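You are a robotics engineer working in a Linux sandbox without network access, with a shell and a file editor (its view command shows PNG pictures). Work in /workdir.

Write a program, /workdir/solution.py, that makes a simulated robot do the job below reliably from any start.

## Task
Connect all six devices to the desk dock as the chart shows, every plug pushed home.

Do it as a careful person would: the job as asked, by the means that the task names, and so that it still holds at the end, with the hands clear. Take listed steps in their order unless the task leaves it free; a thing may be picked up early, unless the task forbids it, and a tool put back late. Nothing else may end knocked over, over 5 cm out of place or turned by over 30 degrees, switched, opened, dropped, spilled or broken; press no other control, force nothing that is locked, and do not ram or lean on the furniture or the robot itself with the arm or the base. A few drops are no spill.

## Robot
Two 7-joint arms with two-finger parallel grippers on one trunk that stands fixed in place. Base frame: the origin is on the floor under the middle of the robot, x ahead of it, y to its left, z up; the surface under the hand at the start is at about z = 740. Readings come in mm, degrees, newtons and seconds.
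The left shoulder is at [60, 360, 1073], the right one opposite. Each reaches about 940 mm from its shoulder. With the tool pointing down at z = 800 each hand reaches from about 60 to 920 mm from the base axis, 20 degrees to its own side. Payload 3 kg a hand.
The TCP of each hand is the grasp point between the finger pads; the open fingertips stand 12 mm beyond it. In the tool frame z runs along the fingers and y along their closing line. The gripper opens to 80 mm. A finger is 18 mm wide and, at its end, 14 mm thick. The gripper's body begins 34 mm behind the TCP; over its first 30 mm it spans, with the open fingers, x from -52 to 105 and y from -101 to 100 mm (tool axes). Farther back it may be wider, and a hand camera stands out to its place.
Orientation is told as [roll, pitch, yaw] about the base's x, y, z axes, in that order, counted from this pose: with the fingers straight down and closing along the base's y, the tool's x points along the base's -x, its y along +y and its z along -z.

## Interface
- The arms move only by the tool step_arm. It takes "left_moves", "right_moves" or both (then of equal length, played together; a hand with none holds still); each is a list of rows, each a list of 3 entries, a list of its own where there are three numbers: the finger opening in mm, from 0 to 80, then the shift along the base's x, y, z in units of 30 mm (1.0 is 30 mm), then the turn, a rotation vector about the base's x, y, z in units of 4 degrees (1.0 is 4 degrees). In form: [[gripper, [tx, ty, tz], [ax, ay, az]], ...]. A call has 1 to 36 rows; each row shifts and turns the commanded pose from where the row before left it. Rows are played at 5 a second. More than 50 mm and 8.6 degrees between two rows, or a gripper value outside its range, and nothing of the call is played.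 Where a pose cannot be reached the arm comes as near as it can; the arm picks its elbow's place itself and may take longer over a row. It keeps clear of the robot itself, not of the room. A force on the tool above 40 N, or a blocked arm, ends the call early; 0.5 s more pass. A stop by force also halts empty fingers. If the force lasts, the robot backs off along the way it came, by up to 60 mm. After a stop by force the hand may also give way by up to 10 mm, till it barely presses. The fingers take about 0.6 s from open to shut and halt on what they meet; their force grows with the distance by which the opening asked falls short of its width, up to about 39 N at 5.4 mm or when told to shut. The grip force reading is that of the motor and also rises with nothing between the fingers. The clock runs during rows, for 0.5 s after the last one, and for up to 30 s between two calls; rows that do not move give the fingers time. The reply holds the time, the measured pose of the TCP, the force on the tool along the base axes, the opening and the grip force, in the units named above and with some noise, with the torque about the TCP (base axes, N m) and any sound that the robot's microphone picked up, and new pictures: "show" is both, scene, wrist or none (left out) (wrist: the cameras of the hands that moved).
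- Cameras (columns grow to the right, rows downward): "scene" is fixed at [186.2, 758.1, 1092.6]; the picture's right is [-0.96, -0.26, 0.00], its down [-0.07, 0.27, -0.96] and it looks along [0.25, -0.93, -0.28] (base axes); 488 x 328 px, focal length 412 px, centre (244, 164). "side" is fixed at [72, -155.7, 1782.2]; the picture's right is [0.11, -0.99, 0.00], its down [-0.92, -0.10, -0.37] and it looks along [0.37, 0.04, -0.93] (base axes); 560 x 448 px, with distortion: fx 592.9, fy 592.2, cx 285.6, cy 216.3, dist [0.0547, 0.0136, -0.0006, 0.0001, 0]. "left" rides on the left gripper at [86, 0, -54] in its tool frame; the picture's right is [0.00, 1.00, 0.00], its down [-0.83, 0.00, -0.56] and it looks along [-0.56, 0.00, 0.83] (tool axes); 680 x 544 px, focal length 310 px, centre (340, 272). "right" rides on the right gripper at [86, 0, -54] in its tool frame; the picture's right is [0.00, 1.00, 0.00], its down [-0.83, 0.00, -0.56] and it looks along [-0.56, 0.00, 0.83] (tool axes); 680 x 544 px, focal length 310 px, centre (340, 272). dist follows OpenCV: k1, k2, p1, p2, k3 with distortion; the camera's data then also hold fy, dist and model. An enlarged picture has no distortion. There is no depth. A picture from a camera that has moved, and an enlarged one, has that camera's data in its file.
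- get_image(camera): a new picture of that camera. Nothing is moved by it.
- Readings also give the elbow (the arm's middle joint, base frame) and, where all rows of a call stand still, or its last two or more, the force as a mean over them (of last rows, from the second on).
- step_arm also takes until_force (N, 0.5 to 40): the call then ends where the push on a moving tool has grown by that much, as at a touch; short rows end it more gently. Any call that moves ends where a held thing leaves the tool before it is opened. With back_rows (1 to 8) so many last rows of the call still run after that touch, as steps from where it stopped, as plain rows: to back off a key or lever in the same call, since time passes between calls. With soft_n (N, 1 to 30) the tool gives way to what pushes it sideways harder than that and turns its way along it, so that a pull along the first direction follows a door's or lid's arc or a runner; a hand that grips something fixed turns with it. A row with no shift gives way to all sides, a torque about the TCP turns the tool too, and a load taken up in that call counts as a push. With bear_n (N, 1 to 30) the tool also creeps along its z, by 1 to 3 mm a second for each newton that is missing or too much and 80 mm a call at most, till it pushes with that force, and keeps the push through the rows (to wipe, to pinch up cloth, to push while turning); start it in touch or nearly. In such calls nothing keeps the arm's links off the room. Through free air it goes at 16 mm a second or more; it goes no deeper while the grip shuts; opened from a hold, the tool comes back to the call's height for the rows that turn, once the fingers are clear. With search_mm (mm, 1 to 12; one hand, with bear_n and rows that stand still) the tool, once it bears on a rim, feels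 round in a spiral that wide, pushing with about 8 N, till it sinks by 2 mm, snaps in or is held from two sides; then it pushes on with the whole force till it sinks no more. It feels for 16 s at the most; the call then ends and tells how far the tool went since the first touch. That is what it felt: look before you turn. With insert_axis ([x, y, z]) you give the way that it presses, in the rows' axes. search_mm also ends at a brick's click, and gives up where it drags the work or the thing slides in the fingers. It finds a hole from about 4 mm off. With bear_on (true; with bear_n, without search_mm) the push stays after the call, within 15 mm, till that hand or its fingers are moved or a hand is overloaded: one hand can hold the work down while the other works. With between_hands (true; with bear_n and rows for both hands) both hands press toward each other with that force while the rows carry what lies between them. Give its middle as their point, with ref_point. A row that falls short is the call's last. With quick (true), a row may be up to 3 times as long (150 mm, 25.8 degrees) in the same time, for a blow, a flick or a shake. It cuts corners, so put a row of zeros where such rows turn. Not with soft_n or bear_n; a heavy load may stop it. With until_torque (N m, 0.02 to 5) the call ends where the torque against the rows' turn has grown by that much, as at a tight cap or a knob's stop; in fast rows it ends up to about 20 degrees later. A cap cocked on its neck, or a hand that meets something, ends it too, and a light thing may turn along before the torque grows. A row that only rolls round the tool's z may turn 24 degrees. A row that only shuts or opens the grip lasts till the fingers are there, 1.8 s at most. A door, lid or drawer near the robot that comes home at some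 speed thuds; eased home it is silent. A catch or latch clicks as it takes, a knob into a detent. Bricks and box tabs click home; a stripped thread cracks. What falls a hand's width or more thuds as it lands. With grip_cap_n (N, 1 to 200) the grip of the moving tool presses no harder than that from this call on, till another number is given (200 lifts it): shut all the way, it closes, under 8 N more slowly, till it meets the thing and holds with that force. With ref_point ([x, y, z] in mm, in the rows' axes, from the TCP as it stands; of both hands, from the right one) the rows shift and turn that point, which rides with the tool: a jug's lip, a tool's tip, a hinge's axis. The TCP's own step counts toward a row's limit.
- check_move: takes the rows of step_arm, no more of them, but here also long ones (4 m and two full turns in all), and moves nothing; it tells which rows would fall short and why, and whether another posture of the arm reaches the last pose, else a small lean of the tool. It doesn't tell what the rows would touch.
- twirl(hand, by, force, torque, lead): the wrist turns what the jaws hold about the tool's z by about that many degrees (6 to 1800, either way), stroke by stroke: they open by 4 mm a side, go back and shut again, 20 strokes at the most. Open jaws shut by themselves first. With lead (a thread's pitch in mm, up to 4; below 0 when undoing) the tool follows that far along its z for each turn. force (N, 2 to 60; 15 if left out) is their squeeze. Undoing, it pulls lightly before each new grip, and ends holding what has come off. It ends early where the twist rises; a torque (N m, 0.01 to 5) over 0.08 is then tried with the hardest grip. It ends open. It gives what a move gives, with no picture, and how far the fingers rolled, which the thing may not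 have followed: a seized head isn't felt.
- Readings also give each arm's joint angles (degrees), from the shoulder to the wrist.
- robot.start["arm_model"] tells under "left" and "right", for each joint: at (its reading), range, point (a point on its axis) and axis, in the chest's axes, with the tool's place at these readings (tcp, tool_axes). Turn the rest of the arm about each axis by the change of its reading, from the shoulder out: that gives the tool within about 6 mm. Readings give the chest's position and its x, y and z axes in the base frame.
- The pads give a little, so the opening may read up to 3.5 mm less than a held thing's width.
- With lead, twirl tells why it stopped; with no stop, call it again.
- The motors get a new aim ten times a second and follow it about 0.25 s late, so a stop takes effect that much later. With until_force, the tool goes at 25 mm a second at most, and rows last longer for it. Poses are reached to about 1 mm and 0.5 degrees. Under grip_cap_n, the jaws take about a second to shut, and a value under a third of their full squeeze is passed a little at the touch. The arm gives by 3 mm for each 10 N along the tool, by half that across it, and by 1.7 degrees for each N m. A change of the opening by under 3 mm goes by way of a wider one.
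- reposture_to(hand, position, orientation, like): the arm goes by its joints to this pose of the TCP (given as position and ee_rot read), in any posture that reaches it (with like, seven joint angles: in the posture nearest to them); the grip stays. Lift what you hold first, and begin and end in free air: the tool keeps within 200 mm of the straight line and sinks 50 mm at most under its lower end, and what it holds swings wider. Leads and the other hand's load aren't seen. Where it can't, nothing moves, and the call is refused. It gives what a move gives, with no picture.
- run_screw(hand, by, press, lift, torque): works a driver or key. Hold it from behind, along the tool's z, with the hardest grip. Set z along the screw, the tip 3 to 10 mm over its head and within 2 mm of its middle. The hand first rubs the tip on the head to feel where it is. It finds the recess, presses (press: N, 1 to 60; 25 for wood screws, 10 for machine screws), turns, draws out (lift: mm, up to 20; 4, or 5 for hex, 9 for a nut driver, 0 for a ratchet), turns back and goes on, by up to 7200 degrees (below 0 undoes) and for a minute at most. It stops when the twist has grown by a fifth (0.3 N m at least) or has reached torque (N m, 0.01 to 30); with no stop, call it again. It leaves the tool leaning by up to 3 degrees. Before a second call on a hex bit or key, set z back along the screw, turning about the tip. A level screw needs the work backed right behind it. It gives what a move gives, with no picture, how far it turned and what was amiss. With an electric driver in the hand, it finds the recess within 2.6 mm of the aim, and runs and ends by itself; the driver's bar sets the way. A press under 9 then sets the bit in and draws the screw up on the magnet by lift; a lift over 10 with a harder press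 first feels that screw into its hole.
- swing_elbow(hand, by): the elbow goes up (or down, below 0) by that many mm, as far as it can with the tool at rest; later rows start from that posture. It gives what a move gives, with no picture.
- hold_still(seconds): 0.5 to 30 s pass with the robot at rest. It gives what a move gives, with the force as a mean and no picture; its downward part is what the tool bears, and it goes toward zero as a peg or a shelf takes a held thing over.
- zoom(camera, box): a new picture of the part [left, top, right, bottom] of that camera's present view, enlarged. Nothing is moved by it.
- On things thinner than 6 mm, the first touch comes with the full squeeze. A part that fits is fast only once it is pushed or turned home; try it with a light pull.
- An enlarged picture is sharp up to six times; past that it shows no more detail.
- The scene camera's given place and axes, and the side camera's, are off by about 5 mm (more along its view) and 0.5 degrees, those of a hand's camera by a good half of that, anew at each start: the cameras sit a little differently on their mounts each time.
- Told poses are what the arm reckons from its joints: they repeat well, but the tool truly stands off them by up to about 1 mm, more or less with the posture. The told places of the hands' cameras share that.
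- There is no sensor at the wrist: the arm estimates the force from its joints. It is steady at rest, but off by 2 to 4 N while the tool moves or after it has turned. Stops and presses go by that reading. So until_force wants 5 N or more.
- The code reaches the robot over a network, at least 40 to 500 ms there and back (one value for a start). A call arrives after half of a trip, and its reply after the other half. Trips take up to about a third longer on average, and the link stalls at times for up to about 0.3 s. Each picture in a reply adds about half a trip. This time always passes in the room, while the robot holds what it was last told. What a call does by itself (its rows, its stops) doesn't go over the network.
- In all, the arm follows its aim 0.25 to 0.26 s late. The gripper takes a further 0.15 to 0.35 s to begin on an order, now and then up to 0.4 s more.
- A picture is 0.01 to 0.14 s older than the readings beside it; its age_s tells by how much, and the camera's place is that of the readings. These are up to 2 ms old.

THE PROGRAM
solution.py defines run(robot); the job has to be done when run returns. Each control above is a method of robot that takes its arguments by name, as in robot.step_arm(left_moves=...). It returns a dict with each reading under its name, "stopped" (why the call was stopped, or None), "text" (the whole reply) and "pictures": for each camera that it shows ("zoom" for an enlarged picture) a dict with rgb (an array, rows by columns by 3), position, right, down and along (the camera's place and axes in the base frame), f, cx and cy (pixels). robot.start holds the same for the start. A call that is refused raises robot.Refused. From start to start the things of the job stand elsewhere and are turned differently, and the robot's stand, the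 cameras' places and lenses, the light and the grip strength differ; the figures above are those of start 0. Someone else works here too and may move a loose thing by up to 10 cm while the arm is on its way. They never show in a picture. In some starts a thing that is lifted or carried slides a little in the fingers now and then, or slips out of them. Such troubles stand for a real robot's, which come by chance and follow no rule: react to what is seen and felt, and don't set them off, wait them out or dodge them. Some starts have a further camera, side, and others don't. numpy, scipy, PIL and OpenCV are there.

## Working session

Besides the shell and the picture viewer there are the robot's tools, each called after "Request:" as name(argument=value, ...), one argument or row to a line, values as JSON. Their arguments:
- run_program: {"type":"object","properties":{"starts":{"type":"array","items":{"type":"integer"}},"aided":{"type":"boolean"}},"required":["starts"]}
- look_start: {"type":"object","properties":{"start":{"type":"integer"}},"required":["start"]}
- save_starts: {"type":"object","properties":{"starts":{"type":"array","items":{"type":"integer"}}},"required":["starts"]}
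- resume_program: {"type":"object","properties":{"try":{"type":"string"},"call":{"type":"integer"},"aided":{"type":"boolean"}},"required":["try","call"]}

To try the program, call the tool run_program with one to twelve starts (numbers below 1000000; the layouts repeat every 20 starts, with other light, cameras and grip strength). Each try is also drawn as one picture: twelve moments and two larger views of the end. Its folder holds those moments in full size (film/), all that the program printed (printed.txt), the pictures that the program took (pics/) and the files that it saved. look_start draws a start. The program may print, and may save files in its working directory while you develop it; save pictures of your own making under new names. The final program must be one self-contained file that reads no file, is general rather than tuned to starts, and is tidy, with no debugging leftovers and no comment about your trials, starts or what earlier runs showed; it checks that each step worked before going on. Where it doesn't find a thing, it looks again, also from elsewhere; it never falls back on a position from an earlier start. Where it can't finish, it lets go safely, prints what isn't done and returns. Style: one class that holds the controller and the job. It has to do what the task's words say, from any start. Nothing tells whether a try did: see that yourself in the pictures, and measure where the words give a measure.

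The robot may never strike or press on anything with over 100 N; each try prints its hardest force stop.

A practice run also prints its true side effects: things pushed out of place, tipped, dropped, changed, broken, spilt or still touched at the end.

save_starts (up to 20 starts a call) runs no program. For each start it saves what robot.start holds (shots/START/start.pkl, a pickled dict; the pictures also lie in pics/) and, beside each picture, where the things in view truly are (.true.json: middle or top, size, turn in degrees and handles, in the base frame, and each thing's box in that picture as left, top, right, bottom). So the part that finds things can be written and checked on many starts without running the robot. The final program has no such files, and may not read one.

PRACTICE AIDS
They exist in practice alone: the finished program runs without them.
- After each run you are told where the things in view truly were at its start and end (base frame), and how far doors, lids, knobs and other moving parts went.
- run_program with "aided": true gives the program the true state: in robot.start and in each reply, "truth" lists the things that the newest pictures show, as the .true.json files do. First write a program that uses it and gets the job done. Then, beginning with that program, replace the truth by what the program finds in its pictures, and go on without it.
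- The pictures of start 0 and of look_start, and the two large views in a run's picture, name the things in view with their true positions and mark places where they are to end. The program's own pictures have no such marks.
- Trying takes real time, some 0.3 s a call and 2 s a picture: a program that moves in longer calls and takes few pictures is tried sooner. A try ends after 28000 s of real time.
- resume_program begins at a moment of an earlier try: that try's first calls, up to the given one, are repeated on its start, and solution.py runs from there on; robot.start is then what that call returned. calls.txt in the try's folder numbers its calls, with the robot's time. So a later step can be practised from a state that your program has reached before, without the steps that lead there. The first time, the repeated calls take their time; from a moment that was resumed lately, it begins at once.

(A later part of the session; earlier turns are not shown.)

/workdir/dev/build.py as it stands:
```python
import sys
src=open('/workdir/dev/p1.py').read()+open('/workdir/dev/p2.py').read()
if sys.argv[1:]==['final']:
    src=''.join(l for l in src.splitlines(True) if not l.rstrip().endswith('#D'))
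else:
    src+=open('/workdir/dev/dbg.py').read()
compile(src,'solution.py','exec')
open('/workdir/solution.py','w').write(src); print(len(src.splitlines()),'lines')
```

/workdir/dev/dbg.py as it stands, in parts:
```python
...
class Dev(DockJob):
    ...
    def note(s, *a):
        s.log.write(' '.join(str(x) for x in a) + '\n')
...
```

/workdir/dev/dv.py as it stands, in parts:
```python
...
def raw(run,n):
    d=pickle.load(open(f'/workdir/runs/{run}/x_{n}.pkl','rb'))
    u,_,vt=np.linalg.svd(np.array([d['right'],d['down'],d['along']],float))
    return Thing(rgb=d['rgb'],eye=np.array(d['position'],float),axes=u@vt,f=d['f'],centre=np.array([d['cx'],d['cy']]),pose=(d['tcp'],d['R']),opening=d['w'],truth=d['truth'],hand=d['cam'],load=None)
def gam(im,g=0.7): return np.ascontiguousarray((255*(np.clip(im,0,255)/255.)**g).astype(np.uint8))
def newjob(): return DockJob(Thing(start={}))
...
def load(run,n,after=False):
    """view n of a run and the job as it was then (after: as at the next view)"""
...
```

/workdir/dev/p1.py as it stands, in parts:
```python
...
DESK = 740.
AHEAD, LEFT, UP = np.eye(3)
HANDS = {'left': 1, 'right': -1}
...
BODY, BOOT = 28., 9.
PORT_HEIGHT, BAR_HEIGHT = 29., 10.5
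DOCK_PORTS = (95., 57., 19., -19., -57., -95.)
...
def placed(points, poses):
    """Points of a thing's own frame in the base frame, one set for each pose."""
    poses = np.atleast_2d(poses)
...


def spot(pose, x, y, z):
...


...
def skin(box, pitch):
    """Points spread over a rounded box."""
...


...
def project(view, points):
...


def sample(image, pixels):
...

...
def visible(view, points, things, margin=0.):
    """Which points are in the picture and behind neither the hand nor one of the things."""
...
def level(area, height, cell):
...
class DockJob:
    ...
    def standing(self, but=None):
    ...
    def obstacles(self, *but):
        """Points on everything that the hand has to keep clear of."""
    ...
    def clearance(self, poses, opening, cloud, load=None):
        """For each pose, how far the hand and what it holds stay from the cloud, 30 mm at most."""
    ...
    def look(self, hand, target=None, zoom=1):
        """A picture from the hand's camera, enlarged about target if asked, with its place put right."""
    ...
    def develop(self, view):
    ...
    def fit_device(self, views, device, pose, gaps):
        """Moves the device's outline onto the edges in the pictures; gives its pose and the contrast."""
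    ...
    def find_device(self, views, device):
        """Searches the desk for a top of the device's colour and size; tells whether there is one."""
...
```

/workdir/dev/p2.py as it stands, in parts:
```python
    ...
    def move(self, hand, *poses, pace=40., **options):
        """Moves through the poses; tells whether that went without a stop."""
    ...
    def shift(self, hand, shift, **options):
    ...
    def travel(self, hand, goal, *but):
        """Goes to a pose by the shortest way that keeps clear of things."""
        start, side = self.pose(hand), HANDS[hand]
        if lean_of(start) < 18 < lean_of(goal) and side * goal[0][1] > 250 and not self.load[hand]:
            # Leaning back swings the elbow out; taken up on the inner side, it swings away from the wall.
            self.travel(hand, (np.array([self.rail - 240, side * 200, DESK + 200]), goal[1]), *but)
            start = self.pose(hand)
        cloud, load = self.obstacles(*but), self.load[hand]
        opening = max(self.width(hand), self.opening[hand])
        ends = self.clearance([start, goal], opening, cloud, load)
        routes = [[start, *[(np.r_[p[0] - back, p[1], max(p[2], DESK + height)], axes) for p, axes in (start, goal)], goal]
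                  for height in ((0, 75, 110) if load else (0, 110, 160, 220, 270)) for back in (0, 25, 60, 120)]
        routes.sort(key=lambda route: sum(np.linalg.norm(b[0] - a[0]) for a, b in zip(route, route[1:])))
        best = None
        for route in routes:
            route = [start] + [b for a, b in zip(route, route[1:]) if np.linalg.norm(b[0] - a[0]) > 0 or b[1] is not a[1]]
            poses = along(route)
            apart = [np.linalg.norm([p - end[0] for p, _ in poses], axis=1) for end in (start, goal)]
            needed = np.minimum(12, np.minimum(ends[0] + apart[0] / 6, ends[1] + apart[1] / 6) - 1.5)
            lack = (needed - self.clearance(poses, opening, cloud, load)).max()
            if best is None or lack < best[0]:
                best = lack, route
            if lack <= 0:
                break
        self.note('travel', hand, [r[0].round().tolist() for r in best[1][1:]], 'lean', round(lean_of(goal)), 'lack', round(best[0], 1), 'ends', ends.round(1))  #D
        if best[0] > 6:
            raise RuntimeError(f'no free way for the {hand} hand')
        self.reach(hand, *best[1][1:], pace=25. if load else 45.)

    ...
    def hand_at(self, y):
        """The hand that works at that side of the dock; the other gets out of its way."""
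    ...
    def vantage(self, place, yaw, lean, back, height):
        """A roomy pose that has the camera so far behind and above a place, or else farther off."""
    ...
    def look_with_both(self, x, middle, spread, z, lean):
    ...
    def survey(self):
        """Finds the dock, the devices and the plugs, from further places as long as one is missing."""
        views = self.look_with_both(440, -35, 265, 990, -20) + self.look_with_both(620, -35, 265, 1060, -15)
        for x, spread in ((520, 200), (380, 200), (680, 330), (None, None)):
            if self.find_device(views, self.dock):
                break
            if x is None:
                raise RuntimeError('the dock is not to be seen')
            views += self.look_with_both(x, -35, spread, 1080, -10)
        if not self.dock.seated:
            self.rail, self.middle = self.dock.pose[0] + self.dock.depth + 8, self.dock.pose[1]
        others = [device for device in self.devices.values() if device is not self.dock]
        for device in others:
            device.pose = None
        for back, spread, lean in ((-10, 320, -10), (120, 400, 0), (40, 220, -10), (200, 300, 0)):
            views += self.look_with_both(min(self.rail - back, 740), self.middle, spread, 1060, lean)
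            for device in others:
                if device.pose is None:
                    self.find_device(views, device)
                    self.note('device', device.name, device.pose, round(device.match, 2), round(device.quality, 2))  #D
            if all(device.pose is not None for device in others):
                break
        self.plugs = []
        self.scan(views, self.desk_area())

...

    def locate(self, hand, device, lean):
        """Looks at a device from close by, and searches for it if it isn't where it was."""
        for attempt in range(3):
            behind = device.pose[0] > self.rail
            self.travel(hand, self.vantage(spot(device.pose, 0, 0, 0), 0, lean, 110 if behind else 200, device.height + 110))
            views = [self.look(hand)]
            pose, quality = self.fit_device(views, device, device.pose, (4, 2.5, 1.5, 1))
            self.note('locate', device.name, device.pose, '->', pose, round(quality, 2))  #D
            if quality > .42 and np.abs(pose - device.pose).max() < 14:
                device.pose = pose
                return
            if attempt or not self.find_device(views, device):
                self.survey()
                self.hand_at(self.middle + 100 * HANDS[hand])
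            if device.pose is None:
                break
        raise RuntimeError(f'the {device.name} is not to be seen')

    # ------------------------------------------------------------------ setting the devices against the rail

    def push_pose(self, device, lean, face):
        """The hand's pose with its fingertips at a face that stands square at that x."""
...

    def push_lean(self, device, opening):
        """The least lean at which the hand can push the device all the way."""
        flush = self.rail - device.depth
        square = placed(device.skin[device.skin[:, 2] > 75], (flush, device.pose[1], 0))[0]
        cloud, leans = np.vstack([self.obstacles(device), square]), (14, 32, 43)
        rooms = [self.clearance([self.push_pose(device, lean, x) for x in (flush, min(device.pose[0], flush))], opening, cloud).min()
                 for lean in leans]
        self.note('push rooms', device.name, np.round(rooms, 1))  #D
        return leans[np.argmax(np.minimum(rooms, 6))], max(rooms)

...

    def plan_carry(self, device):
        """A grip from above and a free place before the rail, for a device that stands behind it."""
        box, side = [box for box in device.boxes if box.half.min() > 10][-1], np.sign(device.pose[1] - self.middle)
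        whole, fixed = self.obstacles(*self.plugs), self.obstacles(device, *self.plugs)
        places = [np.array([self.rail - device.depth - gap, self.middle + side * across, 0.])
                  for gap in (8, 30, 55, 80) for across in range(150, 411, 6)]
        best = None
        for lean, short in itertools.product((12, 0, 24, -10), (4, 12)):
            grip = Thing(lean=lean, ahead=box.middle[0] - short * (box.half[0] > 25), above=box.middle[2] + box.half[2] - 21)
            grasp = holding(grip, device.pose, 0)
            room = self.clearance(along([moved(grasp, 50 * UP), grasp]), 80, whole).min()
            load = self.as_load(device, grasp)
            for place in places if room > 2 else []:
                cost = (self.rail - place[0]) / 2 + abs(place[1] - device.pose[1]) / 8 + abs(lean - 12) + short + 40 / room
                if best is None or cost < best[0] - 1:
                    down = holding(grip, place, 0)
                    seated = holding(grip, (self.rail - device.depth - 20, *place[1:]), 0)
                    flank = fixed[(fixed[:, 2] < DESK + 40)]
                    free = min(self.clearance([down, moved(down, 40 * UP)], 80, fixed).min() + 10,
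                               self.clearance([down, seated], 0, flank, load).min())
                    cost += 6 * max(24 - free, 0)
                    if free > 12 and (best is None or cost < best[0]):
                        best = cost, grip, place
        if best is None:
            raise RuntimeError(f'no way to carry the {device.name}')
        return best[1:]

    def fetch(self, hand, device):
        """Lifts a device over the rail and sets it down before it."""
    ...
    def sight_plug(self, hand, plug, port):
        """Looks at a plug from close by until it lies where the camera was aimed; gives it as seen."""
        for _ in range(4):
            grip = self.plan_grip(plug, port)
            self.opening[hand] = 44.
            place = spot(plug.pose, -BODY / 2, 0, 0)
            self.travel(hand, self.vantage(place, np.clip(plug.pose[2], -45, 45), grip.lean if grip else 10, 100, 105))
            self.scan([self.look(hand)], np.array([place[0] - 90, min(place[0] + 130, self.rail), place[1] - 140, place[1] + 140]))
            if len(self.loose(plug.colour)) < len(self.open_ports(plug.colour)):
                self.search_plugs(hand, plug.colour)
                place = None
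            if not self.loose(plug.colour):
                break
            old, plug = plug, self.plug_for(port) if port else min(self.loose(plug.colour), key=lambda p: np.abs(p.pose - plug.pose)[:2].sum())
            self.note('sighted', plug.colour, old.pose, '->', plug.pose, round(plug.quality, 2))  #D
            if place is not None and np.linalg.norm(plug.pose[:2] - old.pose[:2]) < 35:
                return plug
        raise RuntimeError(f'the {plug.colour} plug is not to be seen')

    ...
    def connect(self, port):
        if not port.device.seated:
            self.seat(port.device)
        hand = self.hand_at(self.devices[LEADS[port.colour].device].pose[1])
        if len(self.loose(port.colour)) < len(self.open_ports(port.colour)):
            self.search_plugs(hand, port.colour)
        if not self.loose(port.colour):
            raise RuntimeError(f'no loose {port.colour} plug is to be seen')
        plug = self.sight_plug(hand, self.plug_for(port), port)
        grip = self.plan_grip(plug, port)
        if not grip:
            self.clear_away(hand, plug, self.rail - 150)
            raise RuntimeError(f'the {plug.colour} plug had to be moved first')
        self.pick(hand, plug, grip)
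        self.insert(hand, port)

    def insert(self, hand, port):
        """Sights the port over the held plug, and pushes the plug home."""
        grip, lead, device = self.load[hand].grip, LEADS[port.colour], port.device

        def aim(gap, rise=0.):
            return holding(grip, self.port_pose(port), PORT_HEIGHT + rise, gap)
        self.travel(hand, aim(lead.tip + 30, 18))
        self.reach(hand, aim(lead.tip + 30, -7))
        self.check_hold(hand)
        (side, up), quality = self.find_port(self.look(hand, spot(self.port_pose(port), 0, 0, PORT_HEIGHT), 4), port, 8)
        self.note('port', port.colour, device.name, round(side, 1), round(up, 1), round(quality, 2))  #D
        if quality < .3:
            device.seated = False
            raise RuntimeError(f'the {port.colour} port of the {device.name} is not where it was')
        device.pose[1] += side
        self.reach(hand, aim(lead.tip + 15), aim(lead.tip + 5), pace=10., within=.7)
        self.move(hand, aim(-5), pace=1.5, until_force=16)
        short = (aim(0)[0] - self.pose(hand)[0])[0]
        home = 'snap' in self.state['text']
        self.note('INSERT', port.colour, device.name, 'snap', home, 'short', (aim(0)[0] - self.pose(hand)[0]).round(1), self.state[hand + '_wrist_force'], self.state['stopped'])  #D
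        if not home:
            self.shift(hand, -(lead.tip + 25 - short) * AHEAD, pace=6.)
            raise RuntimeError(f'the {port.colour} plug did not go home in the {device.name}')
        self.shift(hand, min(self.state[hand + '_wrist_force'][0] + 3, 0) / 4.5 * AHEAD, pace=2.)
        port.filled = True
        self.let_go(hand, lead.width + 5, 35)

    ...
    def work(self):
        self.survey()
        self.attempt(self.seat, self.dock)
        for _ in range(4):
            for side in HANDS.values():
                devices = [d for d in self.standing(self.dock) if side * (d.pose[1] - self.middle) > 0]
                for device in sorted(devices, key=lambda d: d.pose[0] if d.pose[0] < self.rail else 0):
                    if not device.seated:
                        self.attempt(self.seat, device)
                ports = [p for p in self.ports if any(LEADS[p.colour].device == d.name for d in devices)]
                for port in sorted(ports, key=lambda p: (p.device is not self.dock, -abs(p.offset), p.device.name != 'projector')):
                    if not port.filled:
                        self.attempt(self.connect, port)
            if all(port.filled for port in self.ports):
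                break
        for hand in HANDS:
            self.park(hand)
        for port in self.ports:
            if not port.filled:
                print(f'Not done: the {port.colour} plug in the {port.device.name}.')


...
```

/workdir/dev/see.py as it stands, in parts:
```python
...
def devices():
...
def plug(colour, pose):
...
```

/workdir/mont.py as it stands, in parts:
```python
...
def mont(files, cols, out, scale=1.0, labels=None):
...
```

```bash
cd /workdir/dev; python - <<'E'
s=open('p1.py').read()
s=s.replace("PORT_HEIGHT, BAR_HEIGHT = 29., 10.5","PORT_HEIGHT, BAR_HEIGHT = 28., 10.5")
open('p1.py','w').write(s)
s=open('p2.py').read()
a=s.index('    def push_lean('); b=s.index('    def plan_carry(')
s=s[:a]+'''    def plan_push(self, device, opening, first):
        """The x to which the hand can push the device's face from first on, and the least lean for that."""
        flush, cloud = self.rail - device.depth, self.obstacles(device)
        own = placed(device.skin[device.skin[:, 2] > 75], (flush, device.pose[1], 0))[0]
        faces, plans = np.linspace(first - 14, flush, 25), []
        for lean in (14, 32, 43):
            poses = [self.push_pose(device, lean, face) for face in faces]
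            if self.clearance(poses[-1:], opening, own)[0] > 3:
                free = np.cumprod(self.clearance(poses, opening, cloud) > 3).sum()
                plans.append((faces[free - 1] if free else 0, lean))
        self.note('push plans', device.name, round(flush, 1), np.array(plans).tolist())  #D
        return max(plans, key=lambda plan: min(plan[0], flush - self.slack(device)))

    @staticmethod
    def slack(device):
        """The power bank takes no plug, so it only has to be out of the way."""
        return 18 if device.name == 'power bank' else 0

    def seat(self, device):
        """Pushes a device square against the rail, which then takes the push of its plug."""
        hand, face, slack = self.hand_at(device.pose[1]), None, self.slack(device)
        for _ in range(5):
            self.locate(hand, device)
            gap = self.rail - device.depth - device.pose[0]
            if device.pose[0] > self.rail:
                self.fetch(hand, device)
            elif slack and gap < slack + 3:
                device.seated = True
                return
            elif face is not None and abs(device.pose[2]) < 3 and abs(device.pose[0] - face) < 5 and gap < 7:
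                device.pose, device.seated = np.array([face, device.pose[1], 0.]), True
                return
            else:
                face = self.push(hand, device)
                if face is None:
                    return
        raise RuntimeError(f'the {device.name} does not come to stand against the rail')

    def push(self, hand, device):
        """One push with both fingertips; gives the x at which the face stopped, None if there is no room."""
        flush, yaw, opening = self.rail - device.depth, device.pose[2], min(device.width - 40, 62)
        first = min(device.pose[0] - device.width / 2 * abs(np.sin(np.radians(yaw))), flush)
        farthest, lean = self.plan_push(device, opening, first)
        if farthest < min(first + 6, flush):
            return None
        self.opening[hand] = opening
        self.travel(hand, self.push_pose(device, lean, first - 14))
        beyond = 18 if device is self.dock else 5 if farthest == flush else 0
        self.move(hand, self.push_pose(device, lean, farthest + beyond), pace=2. if beyond > 5 else 3., until_force=16)
        for drag in range(4):
            face = self.pose(hand)[0][0] - self.push_pose(device, lean, 0)[0][0]
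            self.note('pushed', device.name, 'short', round(flush - face, 1), self.state[hand + '_wrist_force'], bool(self.state['stopped']))  #D
            if beyond != 5 or flush - face < 2 or abs(yaw) < 3 or drag == 3:
                break
            # Wedged on a rear corner: draw the front sideways, round that corner.
            device.pose[1] = self.pose(hand)[0][1] + np.sign(yaw) * min(flush - face, 10) * device.depth / device.width
            self.move(hand, self.push_pose(device, lean, flush + 2), pace=2., until_force=16)
        self.shift(hand, -25 * AHEAD, pace=15.)
        device.pose = np.array([face, device.pose[1], 0.])
        if device is self.dock:
            self.rail = face + device.depth - 2
        return face

'''+s[b:]
a=s.index('    def locate('); b=s.index('    # ------------------------------------------------------------------ setting')
s=s[:a]+'''    def locate(self, hand, device):
        """Looks at a device from close by, and searches for it if it isn't where it was."""
        for attempt in range(3):
            self.opening[hand] = 80.
            back = 110 if device.pose[0] > self.rail else 170
            self.travel(hand, self.vantage(spot(device.pose, 0, 0, 0), 0, 6, back, device.height + 120))
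            views = [self.look(hand)]
            pose, quality = self.fit_device(views, device, device.pose, (4, 2.5, 1.5, 1))
            self.note('locate', device.name, device.pose, '->', pose, round(quality, 2))  #D
            if quality > .48 and np.abs(pose - device.pose).max() < 10:
                device.pose = pose
                return
            if attempt or not self.find_device(views, device):
                self.survey()
                self.hand_at(self.middle + 100 * HANDS[hand])
        raise RuntimeError(f'the {device.name} is not to be seen')

'''+s[b:]
s=s.replace('''        for device in others:
            device.pose = None
        for back, spread, lean in ((-10, 320, -10), (120, 400, 0), (40, 220, -10), (200, 300, 0)):
            views += self.look_with_both(min(self.rail - back, 740), self.middle, spread, 1060, lean)
            for device in others:
                if device.pose is None:
                    self.find_device(views, device)
                    self.note('device', device.name, device.pose, round(device.match, 2), round(device.quality, 2))  #D
            if all(device.pose is not None for device in others):
                break
''','''        for back, spread, lean in ((-10, 320, -10), (120, 400, 0), (40, 220, -10), (200, 300, 0)):
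            views += self.look_with_both(min(self.rail - back, 740), self.middle, spread, 1060, lean)
            others = [device for device in others if not self.find_device(views, device)]
            self.note('devices', [(d.name, d.pose, round(d.match, 2), round(d.quality, 2)) for d in self.devices.values()])  #D
            if not others:
                break
''')
s=s.replace('''        if not self.dock.seated:
            self.rail, self.middle''','''        if self.rail is None:
            self.rail, self.middle''')
s=s.replace("np.array([self.rail - 240, side * 200, DESK + 200])","np.array([self.rail - 200, side * 170, DESK + 120])")
s=s.replace("grip.lean if grip else 10, 100, 105))","lean, 100, 125 - 1.5 * lean))").replace("            self.opening[hand] = 44.\n","            self.opening[hand], lean = 44., grip.lean if grip else 10\n")
s=s.replace('''                for device in sorted(devices, key=lambda d: d.pose[0] if d.pose[0] < self.rail else 0):
''','''                for device in 2 * sorted(devices, key=lambda d: d.pose[0] if d.pose[0] < self.rail else 0):
''')
s=s.replace('''            self.seat(port.device)
        hand =''','''            self.seat(port.device)
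        if not port.device.seated:
            raise RuntimeError(f'no room to push the {port.device.name} against the rail')
        hand =''')
s=s.replace('''        self.move(hand, aim(-5), pace=1.5, until_force=16)
        short = (aim(0)[0] - self.pose(hand)[0])[0]
        home = 'snap' in self.state['text']
''','''        home, f0, prof = False, np.array(self.state[hand + '_wrist_force']), []
        for k in range(20):
            o = float(self.opening[hand])
            self.state = self.robot.step_arm(**{hand + '_moves': [[o, [1 / 30, 0, 0], [0, 0, 0]]] * 2 + [[o, [0, 0, 0], [0, 0, 0]]] * 2})
            f = np.array(self.state[hand + '_wrist_force']) - f0
            home = home or 'snap' in self.state['text']
            prof.append(f"{(aim(0)[0] - self.pose(hand)[0])[0]:.1f}:{-f[0]:.0f},{f[1]:.0f},{f[2]:.0f}{'*' if 'snap' in self.state['text'] else ''}")
            if f[0] < -30 or (home and f[0] < -15):
                break
        self.note('PROFILE', port.colour, device.name, *prof)
        short = (aim(0)[0] - self.pose(hand)[0])[0]
''')
open('p2.py','w').write(s)
E
python build.py
```

```text
1057 lines
```

Request:
run_program(
  starts=[21,24],
  aided=true,
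)

```text
start 21: the program ran to its end; ended at 993 s after 540 calls; force stops 7, the hardest at 55 N; side effects: none; picture: runs/015_start21/film.png
truly, at the start (base frame, mm): yellow lead middle [307.0, 144.0, 742.0]; yellow plug middle [443.0, -34.0, 747.0], turned -86.0 degrees; yellow plug middle [421.0, 336.0, 747.0], turned -87.0 degrees; blue lead middle [430.0, 151.0, 742.0]; blue plug middle [511.0, 38.0, 745.0], turned -83.0 degrees; blue plug middle [483.0, 267.0, 745.0], turned -83.0 degrees; black lead middle [388.0, 102.0, 744.0]; black plug middle [415.0, 36.0, 746.0], turned -98.0 degrees; green lead middle [418.0, -257.0, 743.0]; green plug middle [477.0, -202.0, 745.0], turned -82.0 degrees; green plug middle [490.0, -294.0, 745.0], turned -82.0 degrees; red lead middle [392.0, -251.0, 742.0]; red plug middle [513.0, -166.0, 745.0], turned -106.0 degrees; red plug middle [449.0, -388.0, 745.0], turned -106.0 degrees; white lead middle [318.0, -281.0, 742.0]; white plug middle [410.0, -77.0, 745.0], turned -81.0 degrees
truly, at the end (base frame, mm): yellow lead middle [378.0, 161.0, 745.0]; yellow plug middle [477.0, 6.0, 747.0], turned -83.0 degrees; yellow plug middle [545.0, 316.0, 768.0], turned -90.0 degrees; blue lead middle [469.0, 159.0, 750.0]; blue plug middle [537.0, 57.0, 767.0], turned -96.0 degrees; blue plug middle [528.0, 232.0, 768.0], turned -90.0 degrees; black lead middle [476.0, 250.0, 759.0]; black plug middle [535.0, 347.0, 748.0], turned 123.0 degrees; green lead middle [482.0, -108.0, 778.0]; green plug middle [521.0, -94.0, 768.0], turned -96.0 degrees; green plug middle [547.0, -182.0, 768.0], turned -130.0 degrees; red lead middle [459.0, -211.0, 750.0]; red plug middle [521.0, -60.0, 765.0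], turned -83.0 degrees; red plug middle [552.0, -349.0, 768.0], turned -90.0 degrees; white lead middle [395.0, -254.0, 746.0]; white plug middle [475.0, -50.0, 745.0], turned -88.0 degrees
180 s: the blue plug did not go home in the dock
226 s: the yellow plug did not go home in the dock
455 s: the right hand was stopped: stopped in row 6 (right hand): the force on the tool passed its limit at 49 N (the readings are from after the stop); the commanded pose is now the measured one
501 s: the white plug did not go home in the dock
663 s: the blue plug is out of reach of the fingers
683 s: the yellow port of the dock is not where it was
733 s: the right hand was stopped: stopped in row 2 (right hand): the force on the tool passed its limit at 55 N (the readings are from after the stop); the commanded pose is now the measured one
758 s: the white port of the dock is not where it was
845 s: the fingers did not close on the yellow plug alone
947 s: the white plug did not go home in the dock
978 s: the yellow port of the dock is not where it was
989 s: no room to push the dock against the rail
Not done: the yellow plug in the dock.
Not done: the white plug in the dock.
t 993.3 views 67 calls 540

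start 24: the program ran to its end; ended at 510 s after 332 calls; force stops 0; side effects: pressed on wall left with the arm or base; picture: runs/015_start24/film.png
truly, at the start (base frame, mm): yellow lead middle [335.0, 135.0, 742.0]; yellow plug middle [466.0, -48.0, 747.0], turned -89.0 degrees; yellow plug middle [458.0, 323.0, 747.0], turned -89.0 degrees; blue lead middle [338.0, 106.0, 742.0]; blue plug middle [448.0, 5.0, 745.0], turned -82.0 degrees; blue plug middle [414.0, 234.0, 745.0], turned -83.0 degrees; black lead middle [409.0, 141.0, 744.0]; black plug middle [429.0, 73.0, 745.0], turned -104.0 degrees; green lead middle [375.0, -222.0, 743.0]; green plug middle [431.0, -164.0, 745.0], turned -78.0 degrees; green plug middle [449.0, -254.0, 745.0], turned -78.0 degrees; red lead middle [338.0, -213.0, 742.0]; red plug middle [456.0, -122.0, 745.0], turned -104.0 degrees; red plug middle [402.0, -347.0, 745.0], turned -104.0 degrees; white lead middle [307.0, -290.0, 742.0]; white plug middle [381.0, -79.0, 745.0], turned -76.0 degrees
truly, at the end (base frame, mm): yellow lead middle [417.0, 140.0, 749.0]; yellow plug middle [545.0, -41.0, 768.0], turned -90.0 degrees; yellow plug middle [545.0, 327.0, 768.0], turned -90.0 degrees; blue lead middle [442.0, 111.0, 753.0]; blue plug middle [543.0, -3.0, 768.0], turned -90.0 degrees; blue plug middle [528.0, 230.0, 768.0], turned -90.0 degrees; black lead middle [467.0, 91.0, 752.0]; black plug middle [543.0, 35.0, 768.0], turned -90.0 degrees; green lead middle [451.0, -182.0, 752.0]; green plug middle [546.0, -155.0, 768.0], turned -90.0 degrees; green plug middle [466.0, -264.0, 745.0], turned -133.0 degrees; red lead middle [402.0, -200.0, 748.0]; red plug middle [542.0, -117.0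, 768.0], turned -90.0 degrees; red plug middle [423.0, -360.0, 745.0], turned -129.0 degrees; white lead middle [407.0, -263.0, 749.0]; white plug middle [543.0, -79.0, 768.0], turned -90.0 degrees
ow the measured one
475 s: the right hand was stopped: stopped in row 4 (right hand): the arm was blocked; the commanded pose is now the measured one
477 s: the right hand was stopped: stopped in row 3 (right hand): the arm was blocked; the commanded pose is now the measured one
484 s: the right hand was stopped: stopped in row 4 (right hand): the arm was blocked (forearm on something outside); the commanded pose is now the measured one
486 s: the right hand was stopped: stopped in row 2 (right hand): the arm was blocked (forearm on something outside); the commanded pose is now the measured one
488 s: the right hand was stopped: stopped in row 2 (right hand): the arm was blocked (forearm on something outside); the commanded pose is now the measured one
490 s: the right hand was stopped: stopped in row 1 (right hand): the arm was blocked (forearm on something outside); the commanded pose is now the measured one
496 s: the right hand was stopped: stopped in row 4 (right hand): the arm was blocked; the commanded pose is now the measured one
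498 s: the right hand was stopped: stopped in row 2 (right hand): the arm was blocked (forearm on something outside); the commanded pose is now the measured one
503 s: the right hand was stopped: stopped in row 4 (right hand): the arm was blocked (forearm on something outside); the commanded pose is now the measured one
504 s: the right hand was stopped: stopped in row 2 (right hand): the arm was blocked; the commanded pose is now the measured one
506 s: the right hand was stopped: stopped in row 2 (right hand): the arm was blocked; the commanded pose is now the measured one
508 s: the right hand was stopped: stopped in row 4 (right hand): the arm was blocked; the commanded pose is now the measured one
Traceback (most recent call last):
  File "solution.py", line 1053, in run
    job.work()
    ~~~~~~~~^^
  File "solution.py", line 1009, in work
    self.park(hand)
    ~~~~~~~~~^^^^^^
  File "solution.py", line 596, in park
    self.travel(hand, rest)
    ~~~~~~~~~~~^^^^^^^^^^^^
  File "solution.py", line 591, in travel
    self.reach(hand, *best[1][1:], pace=25. if load else 45.)
    ~~~~~~~~~~^^^^^^^^^^^^^^^^^^^^^^^^^^^^^^^^^^^^^^^^^^^^^^^
  File "solution.py", line 553, in reach
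    raise RuntimeError(f"the {hand} hand was stopped: {self.state['stopped']}")
RuntimeError: the right hand was stopped: stopped in row 3 (right hand): the arm was blocked; the commanded pose is now the measured one

t 510.2 views 44 calls 332
```

```bash
cd /workdir/runs/; grep -h "^PROFILE\|^port" 015_start24/log.txt | cut -c1-260; echo; grep "^PROFILE\|^port\|TROUBLE\|^pushed" 015_start21/log.txt | head -32| cut -c1-260; grep -h "^pushed" 015_start24/log.txt; grep -n -m1 -B8 "blocked" 015_start24/log.txt | sed 's/F\[[^]]*\]//' | cut -c1-190
```

```text
port black dock -0.5 0.8 0.99
PROFILE black dock 12.3:1,0,-1 10.1:0,1,0 8.7:1,2,0 7.2:4,0,2 5.6:7,2,2 4.6:9,2,2 3.5:13,2,2 1.0:10,1,2* -0.5:12,3,2 -0.6:18,3,3
port blue dock 0.2 1.0 0.99
PROFILE blue dock 11.9:-1,-0,-1 10.4:-2,1,-1 8.0:-2,0,-0 6.8:1,-0,-1 5.7:4,0,-1 4.2:6,3,1 3.4:9,3,2 0.7:7,2,2 -1.0:8,2,2* -1.1:14,3,3 -1.2:20,4,4
port yellow dock -0.2 1.0 0.99
PROFILE yellow dock 16.0:0,0,0 14.1:-0,1,1 12.6:0,-0,0 10.9:1,-2,1 9.6:4,-2,2 7.2:2,-2,1 6.1:5,-0,1 4.8:7,0,2 2.7:6,0,2 0.8:7,-0,2* 0.4:11,0,3 0.2:18,3,4
port blue drive -0.2 0.8 1.0
PROFILE blue drive 12.0:-1,-0,-1 10.1:-1,-0,1 7.8:-0,-0,1 6.0:3,-1,1 5.4:5,-2,0 3.9:8,1,0 2.1:9,1,-1 0.2:9,0,-0* -1.2:10,-1,-1 -1.4:17,0,-1
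port yellow router -0.2 1.6 0.95
PROFILE yellow router 15.2:1,0,-1 13.6:1,-0,-1 11.4:2,-1,-3 10.2:3,-1,-2 8.2:4,-1,-1 6.7:4,-1,-1 5.6:7,-2,-1 4.6:10,-2,-1 1.9:9,-1,-1 0.2:10,-0,-1* -0.2:17,-1,-1
port green dock -0.6 0.4 1.0
PROFILE green dock 16.9:-0,0,1 14.6:-0,-1,1 13.4:2,1,-0 11.6:2,1,-0 10.3:4,-0,-2 7.6:2,2,-2 6.7:5,1,-0 5.8:9,0,-1 4.8:11,-2,-1 1.5:9,-1,-0* 0.4:11,-1,1 0.4:17,-2,1
port red dock 0.2 0.6 1.0
PROFILE red dock 10.9:-1,1,0 8.7:-1,2,0 7.1:0,2,0 5.7:2,3,1 4.7:6,2,1 3.7:10,-0,2 1.4:9,-2,1* 0.0:10,-0,1 -0.1:14,-2,2 -0.2:19,-2,3
port white dock 0.7 1.2 0.98
PROFILE white dock 11.4:0,0,1 9.3:-0,1,1 7.9:4,1,1 7.1:6,1,2 5.9:7,0,3 5.0:11,0,4 2.3:10,1,2 0.6:10,1,2* 0.5:16,-0,4
port white projector 0.3 0.8 0.97
PROFILE white projector 12.6:-1,-1,0 10.2:-1,-0,0 8.9:-1,-0,1 7.3:1,-1,-0 6.2:4,-1,1 4.9:7,-2,2 4.0:9,0,3 1.7:8,0,3 -0.2:8,0,4* -0.3:14,-0,5 -0.3:19,0,5

pushed dock short 7.3 [0.0, 0.8, -0.2] True
pushed power bank short 14.0 [-3.1, 0.9, 0.2] False
pushed drive short 3.1 [-1.8, 1.0, -0.3] True
pushed router short -1.5 [-9.2, 0.8, 1.1] False
port black dock -0.4 0.3 1.0
PROFILE black dock 12.4:0,1,1 10.6:0,0,-0 8.7:-0,0,0 6.9:3,-0,0 5.7:6,2,1 4.4:8,4,1 3.3:12,5,1 2.8:13,6,2 -0.4:10,4,1* -1.2:12,5,3 -1.3:18,6,3
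port blue dock -8.3 -4.0 0.48
PROFILE blue dock 10.7:0,0,0 9.2:1,-0,-0 9.0:5,1,0 9.0:10,2,1 8.9:14,2,1 8.9:19,3,2 8.8:23,4,3 8.7:28,4,1 8.3:33,4,3
TROUBLE the blue plug did not go home in the dock
port yellow dock -3.8 0.2 1.0
PROFILE yellow dock 17.4:3,2,2 17.0:5,3,3 15.2:6,3,5 13.5:10,3,8 12.8:11,3,9 12.6:17,4,9 12.5:21,6,12 12.6:24,5,11 12.5:28,5,11 12.5:32,7,12
TROUBLE the yellow plug did not go home in the dock
port blue drive 0.2 0.6 0.94
PROFILE blue drive 12.1:-1,-1,0 9.9:-0,0,-2 8.7:2,0,-4 7.5:5,1,-5 6.0:7,1,-4 5.3:10,2,-4 2.2:8,2,-3* 0.9:11,2,-3 0.8:15,3,-3
port yellow router 6.0 3.4 0.42
PROFILE yellow router 18.3:4,-1,-3 17.7:5,-2,-3 16.4:9,-4,-3 13.8:6,-4,-2 6.6:-7,1,1 4.7:-7,0,1 2.5:-8,1,1* 2.1:-3,2,1 1.7:1,2,0 1.0:3,1,-0 0.5:7,-0,-1 0.2:13,0,-1 0.5:-15,8,-1 0.3:-10,7,-4 0.3:-4,8,-1 0.1:3,11,-1 0.0:8,11,-1 -0.1:15,12,-1 -0.2:18,12,-0
pushed projector short 0.0 [-2.2, -0.3, 0.5] True
pushed speaker short -0.8 [-14.0, -0.3, -1.5] False
pushed microphone short 0.5 [0.1, 1.6, 1.5] True
port green dock -0.4 1.0 1.0
PROFILE green dock 17.0:-0,-0,-1 15.4:-1,0,-1 13.3:-0,0,-1 11.4:0,-0,-1 9.6:3,0,-1 7.6:3,1,-1 5.9:4,1,-1 4.9:7,0,-1 3.9:11,-0,0 1.2:10,-0,-0 -0.6:9,0,-0* -0.9:15,0,1 -0.9:23,1,2
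port red dock 4.2 -0.6 0.52
TROUBLE the right hand was stopped: stopped in row 6 (right hand): the force on the tool passed its limit at 49 N (the readings are from after the stop); the commanded pose is now the measured one
port white dock 8.2 -0.2 0.32
PROFILE white dock 12.6:1,0,0 10.9:1,1,-0 9.1:4,1,-1 9.0:9,1,0 7.7:12,3,-0 7.5:16,2,-1 7.4:23,1,-1 7.2:29,2,0 6.4:31,2,1
TROUBLE the white plug did not go home in the dock
port white projector -0.6 0.8 1.0
PROFILE white projector 11.6:0,0,0 9.7:-0,1,0 7.7:1,0,-1 6.2:2,0,-1 5.3:5,1,-2 4.0:7,2,-2 3.0:10,1,-1 -0.2:8,2,-2* -1.3:9,2,-1 -1.3:16,5,-0
port red microphone -0.4 1.2 1.0
PROFILE red microphone 9.3:0,-0,-0 7.7:-1,0,-0 6.0:-1,1,-0 3.8:0,0,-2 2.4:2,0,-1 1.8:6,0,-2 0.9:10,3,-2 -1.4:10,3,-2 -3.4:12,4,-2* -3.5:18,4,-2
port green speaker -0.7 1.8 0.67
PROFILE green speaker 16.8:-1,-0,0 15.3:-1,-0,0 13.2:-1,-1,1 11.4:1,-1,-0 9.4:2,-2,-1 7.8:4,-2,0 5.7:3,-1,0 4.6:6,-2,0 3.4:10,-3,0 1.3:10,-3,0 -0.8:10,-2,1* -1.4:14,-2,1 -1.5:22,-1,2
pushed dock short 6.8 [-1.2, -1.0, 0.1] True
pushed power bank short 16.8 [-2.4, -0.9, -0.5] False
pushed drive short 3.7 [-0.7, 0.0, -1.3] True
pushed drive short 3.4 [-8.0, 0.7, -0.1] True
pushed drive short 3.1 [-2.3, -1.2, 0.0] True
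pushed drive short 3.6 [0.2, 0.2, -1.0] True
pushed router short -1.5 [-11.7, -0.9, -1.0] False
pushed projector short -0.4 [-12.4, 0.5, 0.5] False
279-travel right [[463.0, -255.0, 931.0]] lean 6 lack -18.0 ends [30. 30.]
280-    #172 t270.2 r n8 p[462.8, -255.8, 931.2] r[-0.3, -6.0, 0.1]  w80.0 el[79, -341, 1399] q[3, -11, 12, 156, 1, 29, 14]  
281-VIEW 24 #173 cpu 44
282-locate speaker [ 541.8 -255.5    3.4] -> [ 542.2 -255.7    3.7] 0.77
283-push plans speaker 561.2 [[561.1631477150002, 43.0]]
284-travel right [[439.0, -170.0, 860.0]] lean 43 lack -18.0 ends [30. 30.]
285-    #174 t273.3 r n7 p[440.2, -169.8, 860.0] r[0.3, -43.2, -0.2]  w30.0 el[236, -549, 1273] q[-66, 49, 84, 160, -130, 61, 119]  
286-travel right [[511.0, -256.0, 785.0]] lean 43 lack -0.8 ends [30.  11.1]
287:    #175 t275.4 r n4 p[480.9, -217.6, 817.0] r[-0.3, -43.1, 0.5]  w30.0 el[235, -598, 1212] q[-69, 59, 72, 155, -143, 60, 110] stopped in row 4 (right hand): the arm was blocked (forearm
```

```bash
cd /workdir/runs/; for r in 014_start21 015_start21 015_start24 007_start2{0,1,2,3,4,5,6,7,8,9}; do echo $r $(ls -l --time-style=+%T $r/pics | awk 'NR>1{print $6}' | sort | sed -n '1p;$p' | tr '\n' ' ') $(ls -l --time-style=+%T $r | awk 'NR>1{print $6}' | sort | sed -n '1p;$p' | tr '\n' ' '); done; head -5 015_start24/calls.txt | cut -c1-200; grep -h "^pushed" 015_start24/log.txt | tail -3
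```

```text
014_start21 00:00:00 00:00:00 00:00:00 06:20:58
015_start21 00:00:00 00:00:00 00:00:00 07:04:16
015_start24 00:00:00 00:00:00 00:00:00 06:44:12
007_start20 00:00:00 00:00:00 00:00:00 05:48:33
007_start21 00:00:00 00:00:00 00:00:00 05:48:54
007_start22 00:00:00 00:00:00 00:00:00 05:49:17
007_start23 00:00:00 00:00:00 00:00:00 05:49:40
007_start24 00:00:00 00:00:00 00:00:00 05:50:02
007_start25 00:00:00 00:00:00 00:00:00 05:50:25
007_start26 00:00:00 00:00:00 00:00:00 05:50:48
007_start27 00:00:00 00:00:00 00:00:00 05:51:09
007_start28 00:00:00 00:00:00 00:00:00 05:51:31
007_start29 00:00:00 00:00:00 00:00:00 05:51:51
1 1.8 s step_arm
2 1.9 s get_image
3 2.2 s get_image
4 4.2 s step_arm
5 4.3 s get_image
pushed drive short 3.6 [0.2, 0.2, -1.0] True
pushed router short -1.5 [-11.7, -0.9, -1.0] False
pushed projector short -0.4 [-12.4, 0.5, 0.5] False
```

```bash
cd /workdir/runs/015_start21; grep -n "^port blue dock" -B24 -A3 log.txt | head -30 | sed 's/el\[.*\]//' | cut -c1-200; grep -B1 "^port" log.txt | grep VIEW | head -8
```

```text
114-INSERT black dock snap True short [-1.3 -0.4 -0.2] [-17.9, 6.9, 3.5] None
115-    #62 t137.0 l n3 p[538.1, 35.8, 778.5] r[0.1, -21.5, -0.1] F[-10.7, 5.4, 2.2] w11.6   
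116-    #63 t139.1 l n2 p[538.0, 35.8, 778.5] r[0.1, -21.5, -0.1] F[-0.5, 1.5, 1.5] w16.5   
117-    #64 t140.8 l n4 p[528.2, 35.7, 810.5] r[0.1, -21.5, -0.1] F[0.0, 1.0, 0.3] w16.5   
118-travel left [[503.0, 36.0, 810.0], [484.0, 38.0, 812.0], [509.0, 38.0, 812.0]] lean 14 lack -0.3 ends [12.2 21.2]
119-    #65 t143.9 l n7 p[508.7, 37.7, 813.2] r[0.1, -14.2, 7.5] F[0.1, 2.2, 0.7] w43.5   
120-VIEW 16 #66 cpu 33
121-  cand blue [([525.0, 40.0, 8.0], np.float64(0.58)), ([525.0, 40.0, 8.0], np.float64(0.58)), ([499.0, 46.0, 16.0], np.float64(0.24))]
122-  cand yellow [([455.0, -33.0, 3.0], np.float64(0.6)), ([454.0, -36.0, -15.0], np.float64(0.5)), ([454.0, -51.0, -53.0], np.float64(0.45)), ([469.0, -23.0, 30.0], np.float64(0.16)), ([443.0, -53.0
123-  cand white [([467.0, -41.0, -2.0], np.float64(0.15))]
124-  cand red [([543.0, -38.0, 115.0], np.float64(0.06))]
125-sighted blue [526.1  39.9   7.5] -> [524.8  40.3   8. ] 0.58
126-pick blue namespace(lean=14, ahead=-20, above=np.float64(9.920845775708967), opening=30, crossed=np.False_)
127-travel left [[505.0, 38.0, 777.0]] lean 14 lack -0.1 ends [21.6 10.8]
128-    #67 t147.7 l n2 p[505.1, 37.4, 777.4] r[0.1, -14.3, 8.0] F[-0.1, 1.2, 1.6] w29.6   
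129-    #68 t148.9 l n2 p[504.8, 37.2, 769.2] r[0.1, -13.8, 8.0] F[0.9, 1.2, 2.3] w29.6   
130-    #69 t151.0 l n6 p[505.1, 38.4, 755.1] r[-0.4, -13.8, 8.2] F[-1.3, 0.7, 0.4] w29.6   
131-    #70 t152.7 l n2 p[505.1, 38.4, 755.2] r[-0.4, -13.8, 8.1] F[-1.2, 1.1, -0.3] w15.4   
132-gripped -0.6 ahead -19.8 high -0.2 [-1.2, 1.1, -0.3]
133-    #71 t154.6 l n5 p[503.2, 38.2, 793.2] r[-0.3, -13.3, 8.0] F[-4.2, -0.2, -7.3] w15.2   
134-travel left [[498.0, -3.0, 796.0]] lean 14 lack -0.2 ends [ 6.1 17.4]
135-    #72 t156.1 l n3 p[498.8, -0.9, 796.4] r[0.3, -14.3, 0.5] F[-5.3, 8.1, -4.8] w15.4   
136-    #73 t157.4 l n2 p[498.5, -4.3, 772.1] r[-0.1, -14.2, -0.2] F[-2.5, 3.7, -0.3] w15.2   
137-VIEW 17 #74 cpu 34
138:port blue dock -8.3 -4.0 0.48
139-    #75 t160.1 l n6 p[518.1, -18.0, 781.5] r[-0.4, -14.2, -0.6] F[-12.7, -8.7, 2.2] w15.0 
140-    #76 t161.4 l n2 p[528.1, -5.1, 775.3] r[-0.1, -14.1, 0.4] F[-5.9, -1.8, -0.5] w15.2   
141-    #77 t162.7 l n2 p[524.9, -9.8, 776.4] r[0.4, -14.0, 0.2] F[0.0, 0.1, -1.0] w15.2   
--
720-travel left [[478.0, -29.0, 877.0]] lean 6 lack -18.0 ends [30. 30.]
VIEW 15 #49 cpu 32
VIEW 17 #74 cpu 34
VIEW 19 #102 cpu 38
VIEW 22 #132 cpu 44
VIEW 24 #155 cpu 46
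VIEW 32 #213 cpu 50
VIEW 34 #240 cpu 53
VIEW 36 #256 cpu 55
```

```bash
cd /workdir/dev; cat > top.py <<'E'
from dv import *
def topview(J,vs,area=None,cell=1.8):
    pl=level(area or (J.rail-400,J.rail-60,J.middle-520,J.middle+500),3,cell); th=J.standing()
    W=[visible(v,pl,th)*(100/np.linalg.norm(pl-v.eye,axis=-1))**12 for v in vs]
    im=sum(w[...,None]*sample(v.rgb,project(v,pl)).astype(float)*(110/v.rgb.mean()) for v,w in zip(vs,W))/(sum(W)[...,None]+1e-30)
    im=gam(im,.8)[::-1,::-1,::-1].copy()
    for k,p in enumerate(DOCK_PORTS): 
        y=int((pl[0,-1,1]-J.middle-p)/cell); cv2.line(im,(y,0),(y,12),[(0,0,0),(255,100,0),(0,255,255),(255,255,255),(0,0,255),(0,200,0)][k] if k else (128,128,128),3)
    return im
if __name__=='__main__':
    ims=[]
    for s in sys.argv[1:]:
        J=newjob(); D,P=pickle.load(open(f'/workdir/runs/s{s}/all.pkl','rb'))
        for k in D: J.devices[k].pose=D[k]
        J.rail,J.middle=D['dock'][0]+84,D['dock'][1]
        ims.append(topview(J,[J.develop(raw('s'+s,n)) for n in('topl','ovl','topr','ovr')],cell=2.))
    mont(ims,3,'/workdir/v/a.png',1,sys.argv[1:])
E
python top.py $(seq 20 39)
```

```text
(no output)
```

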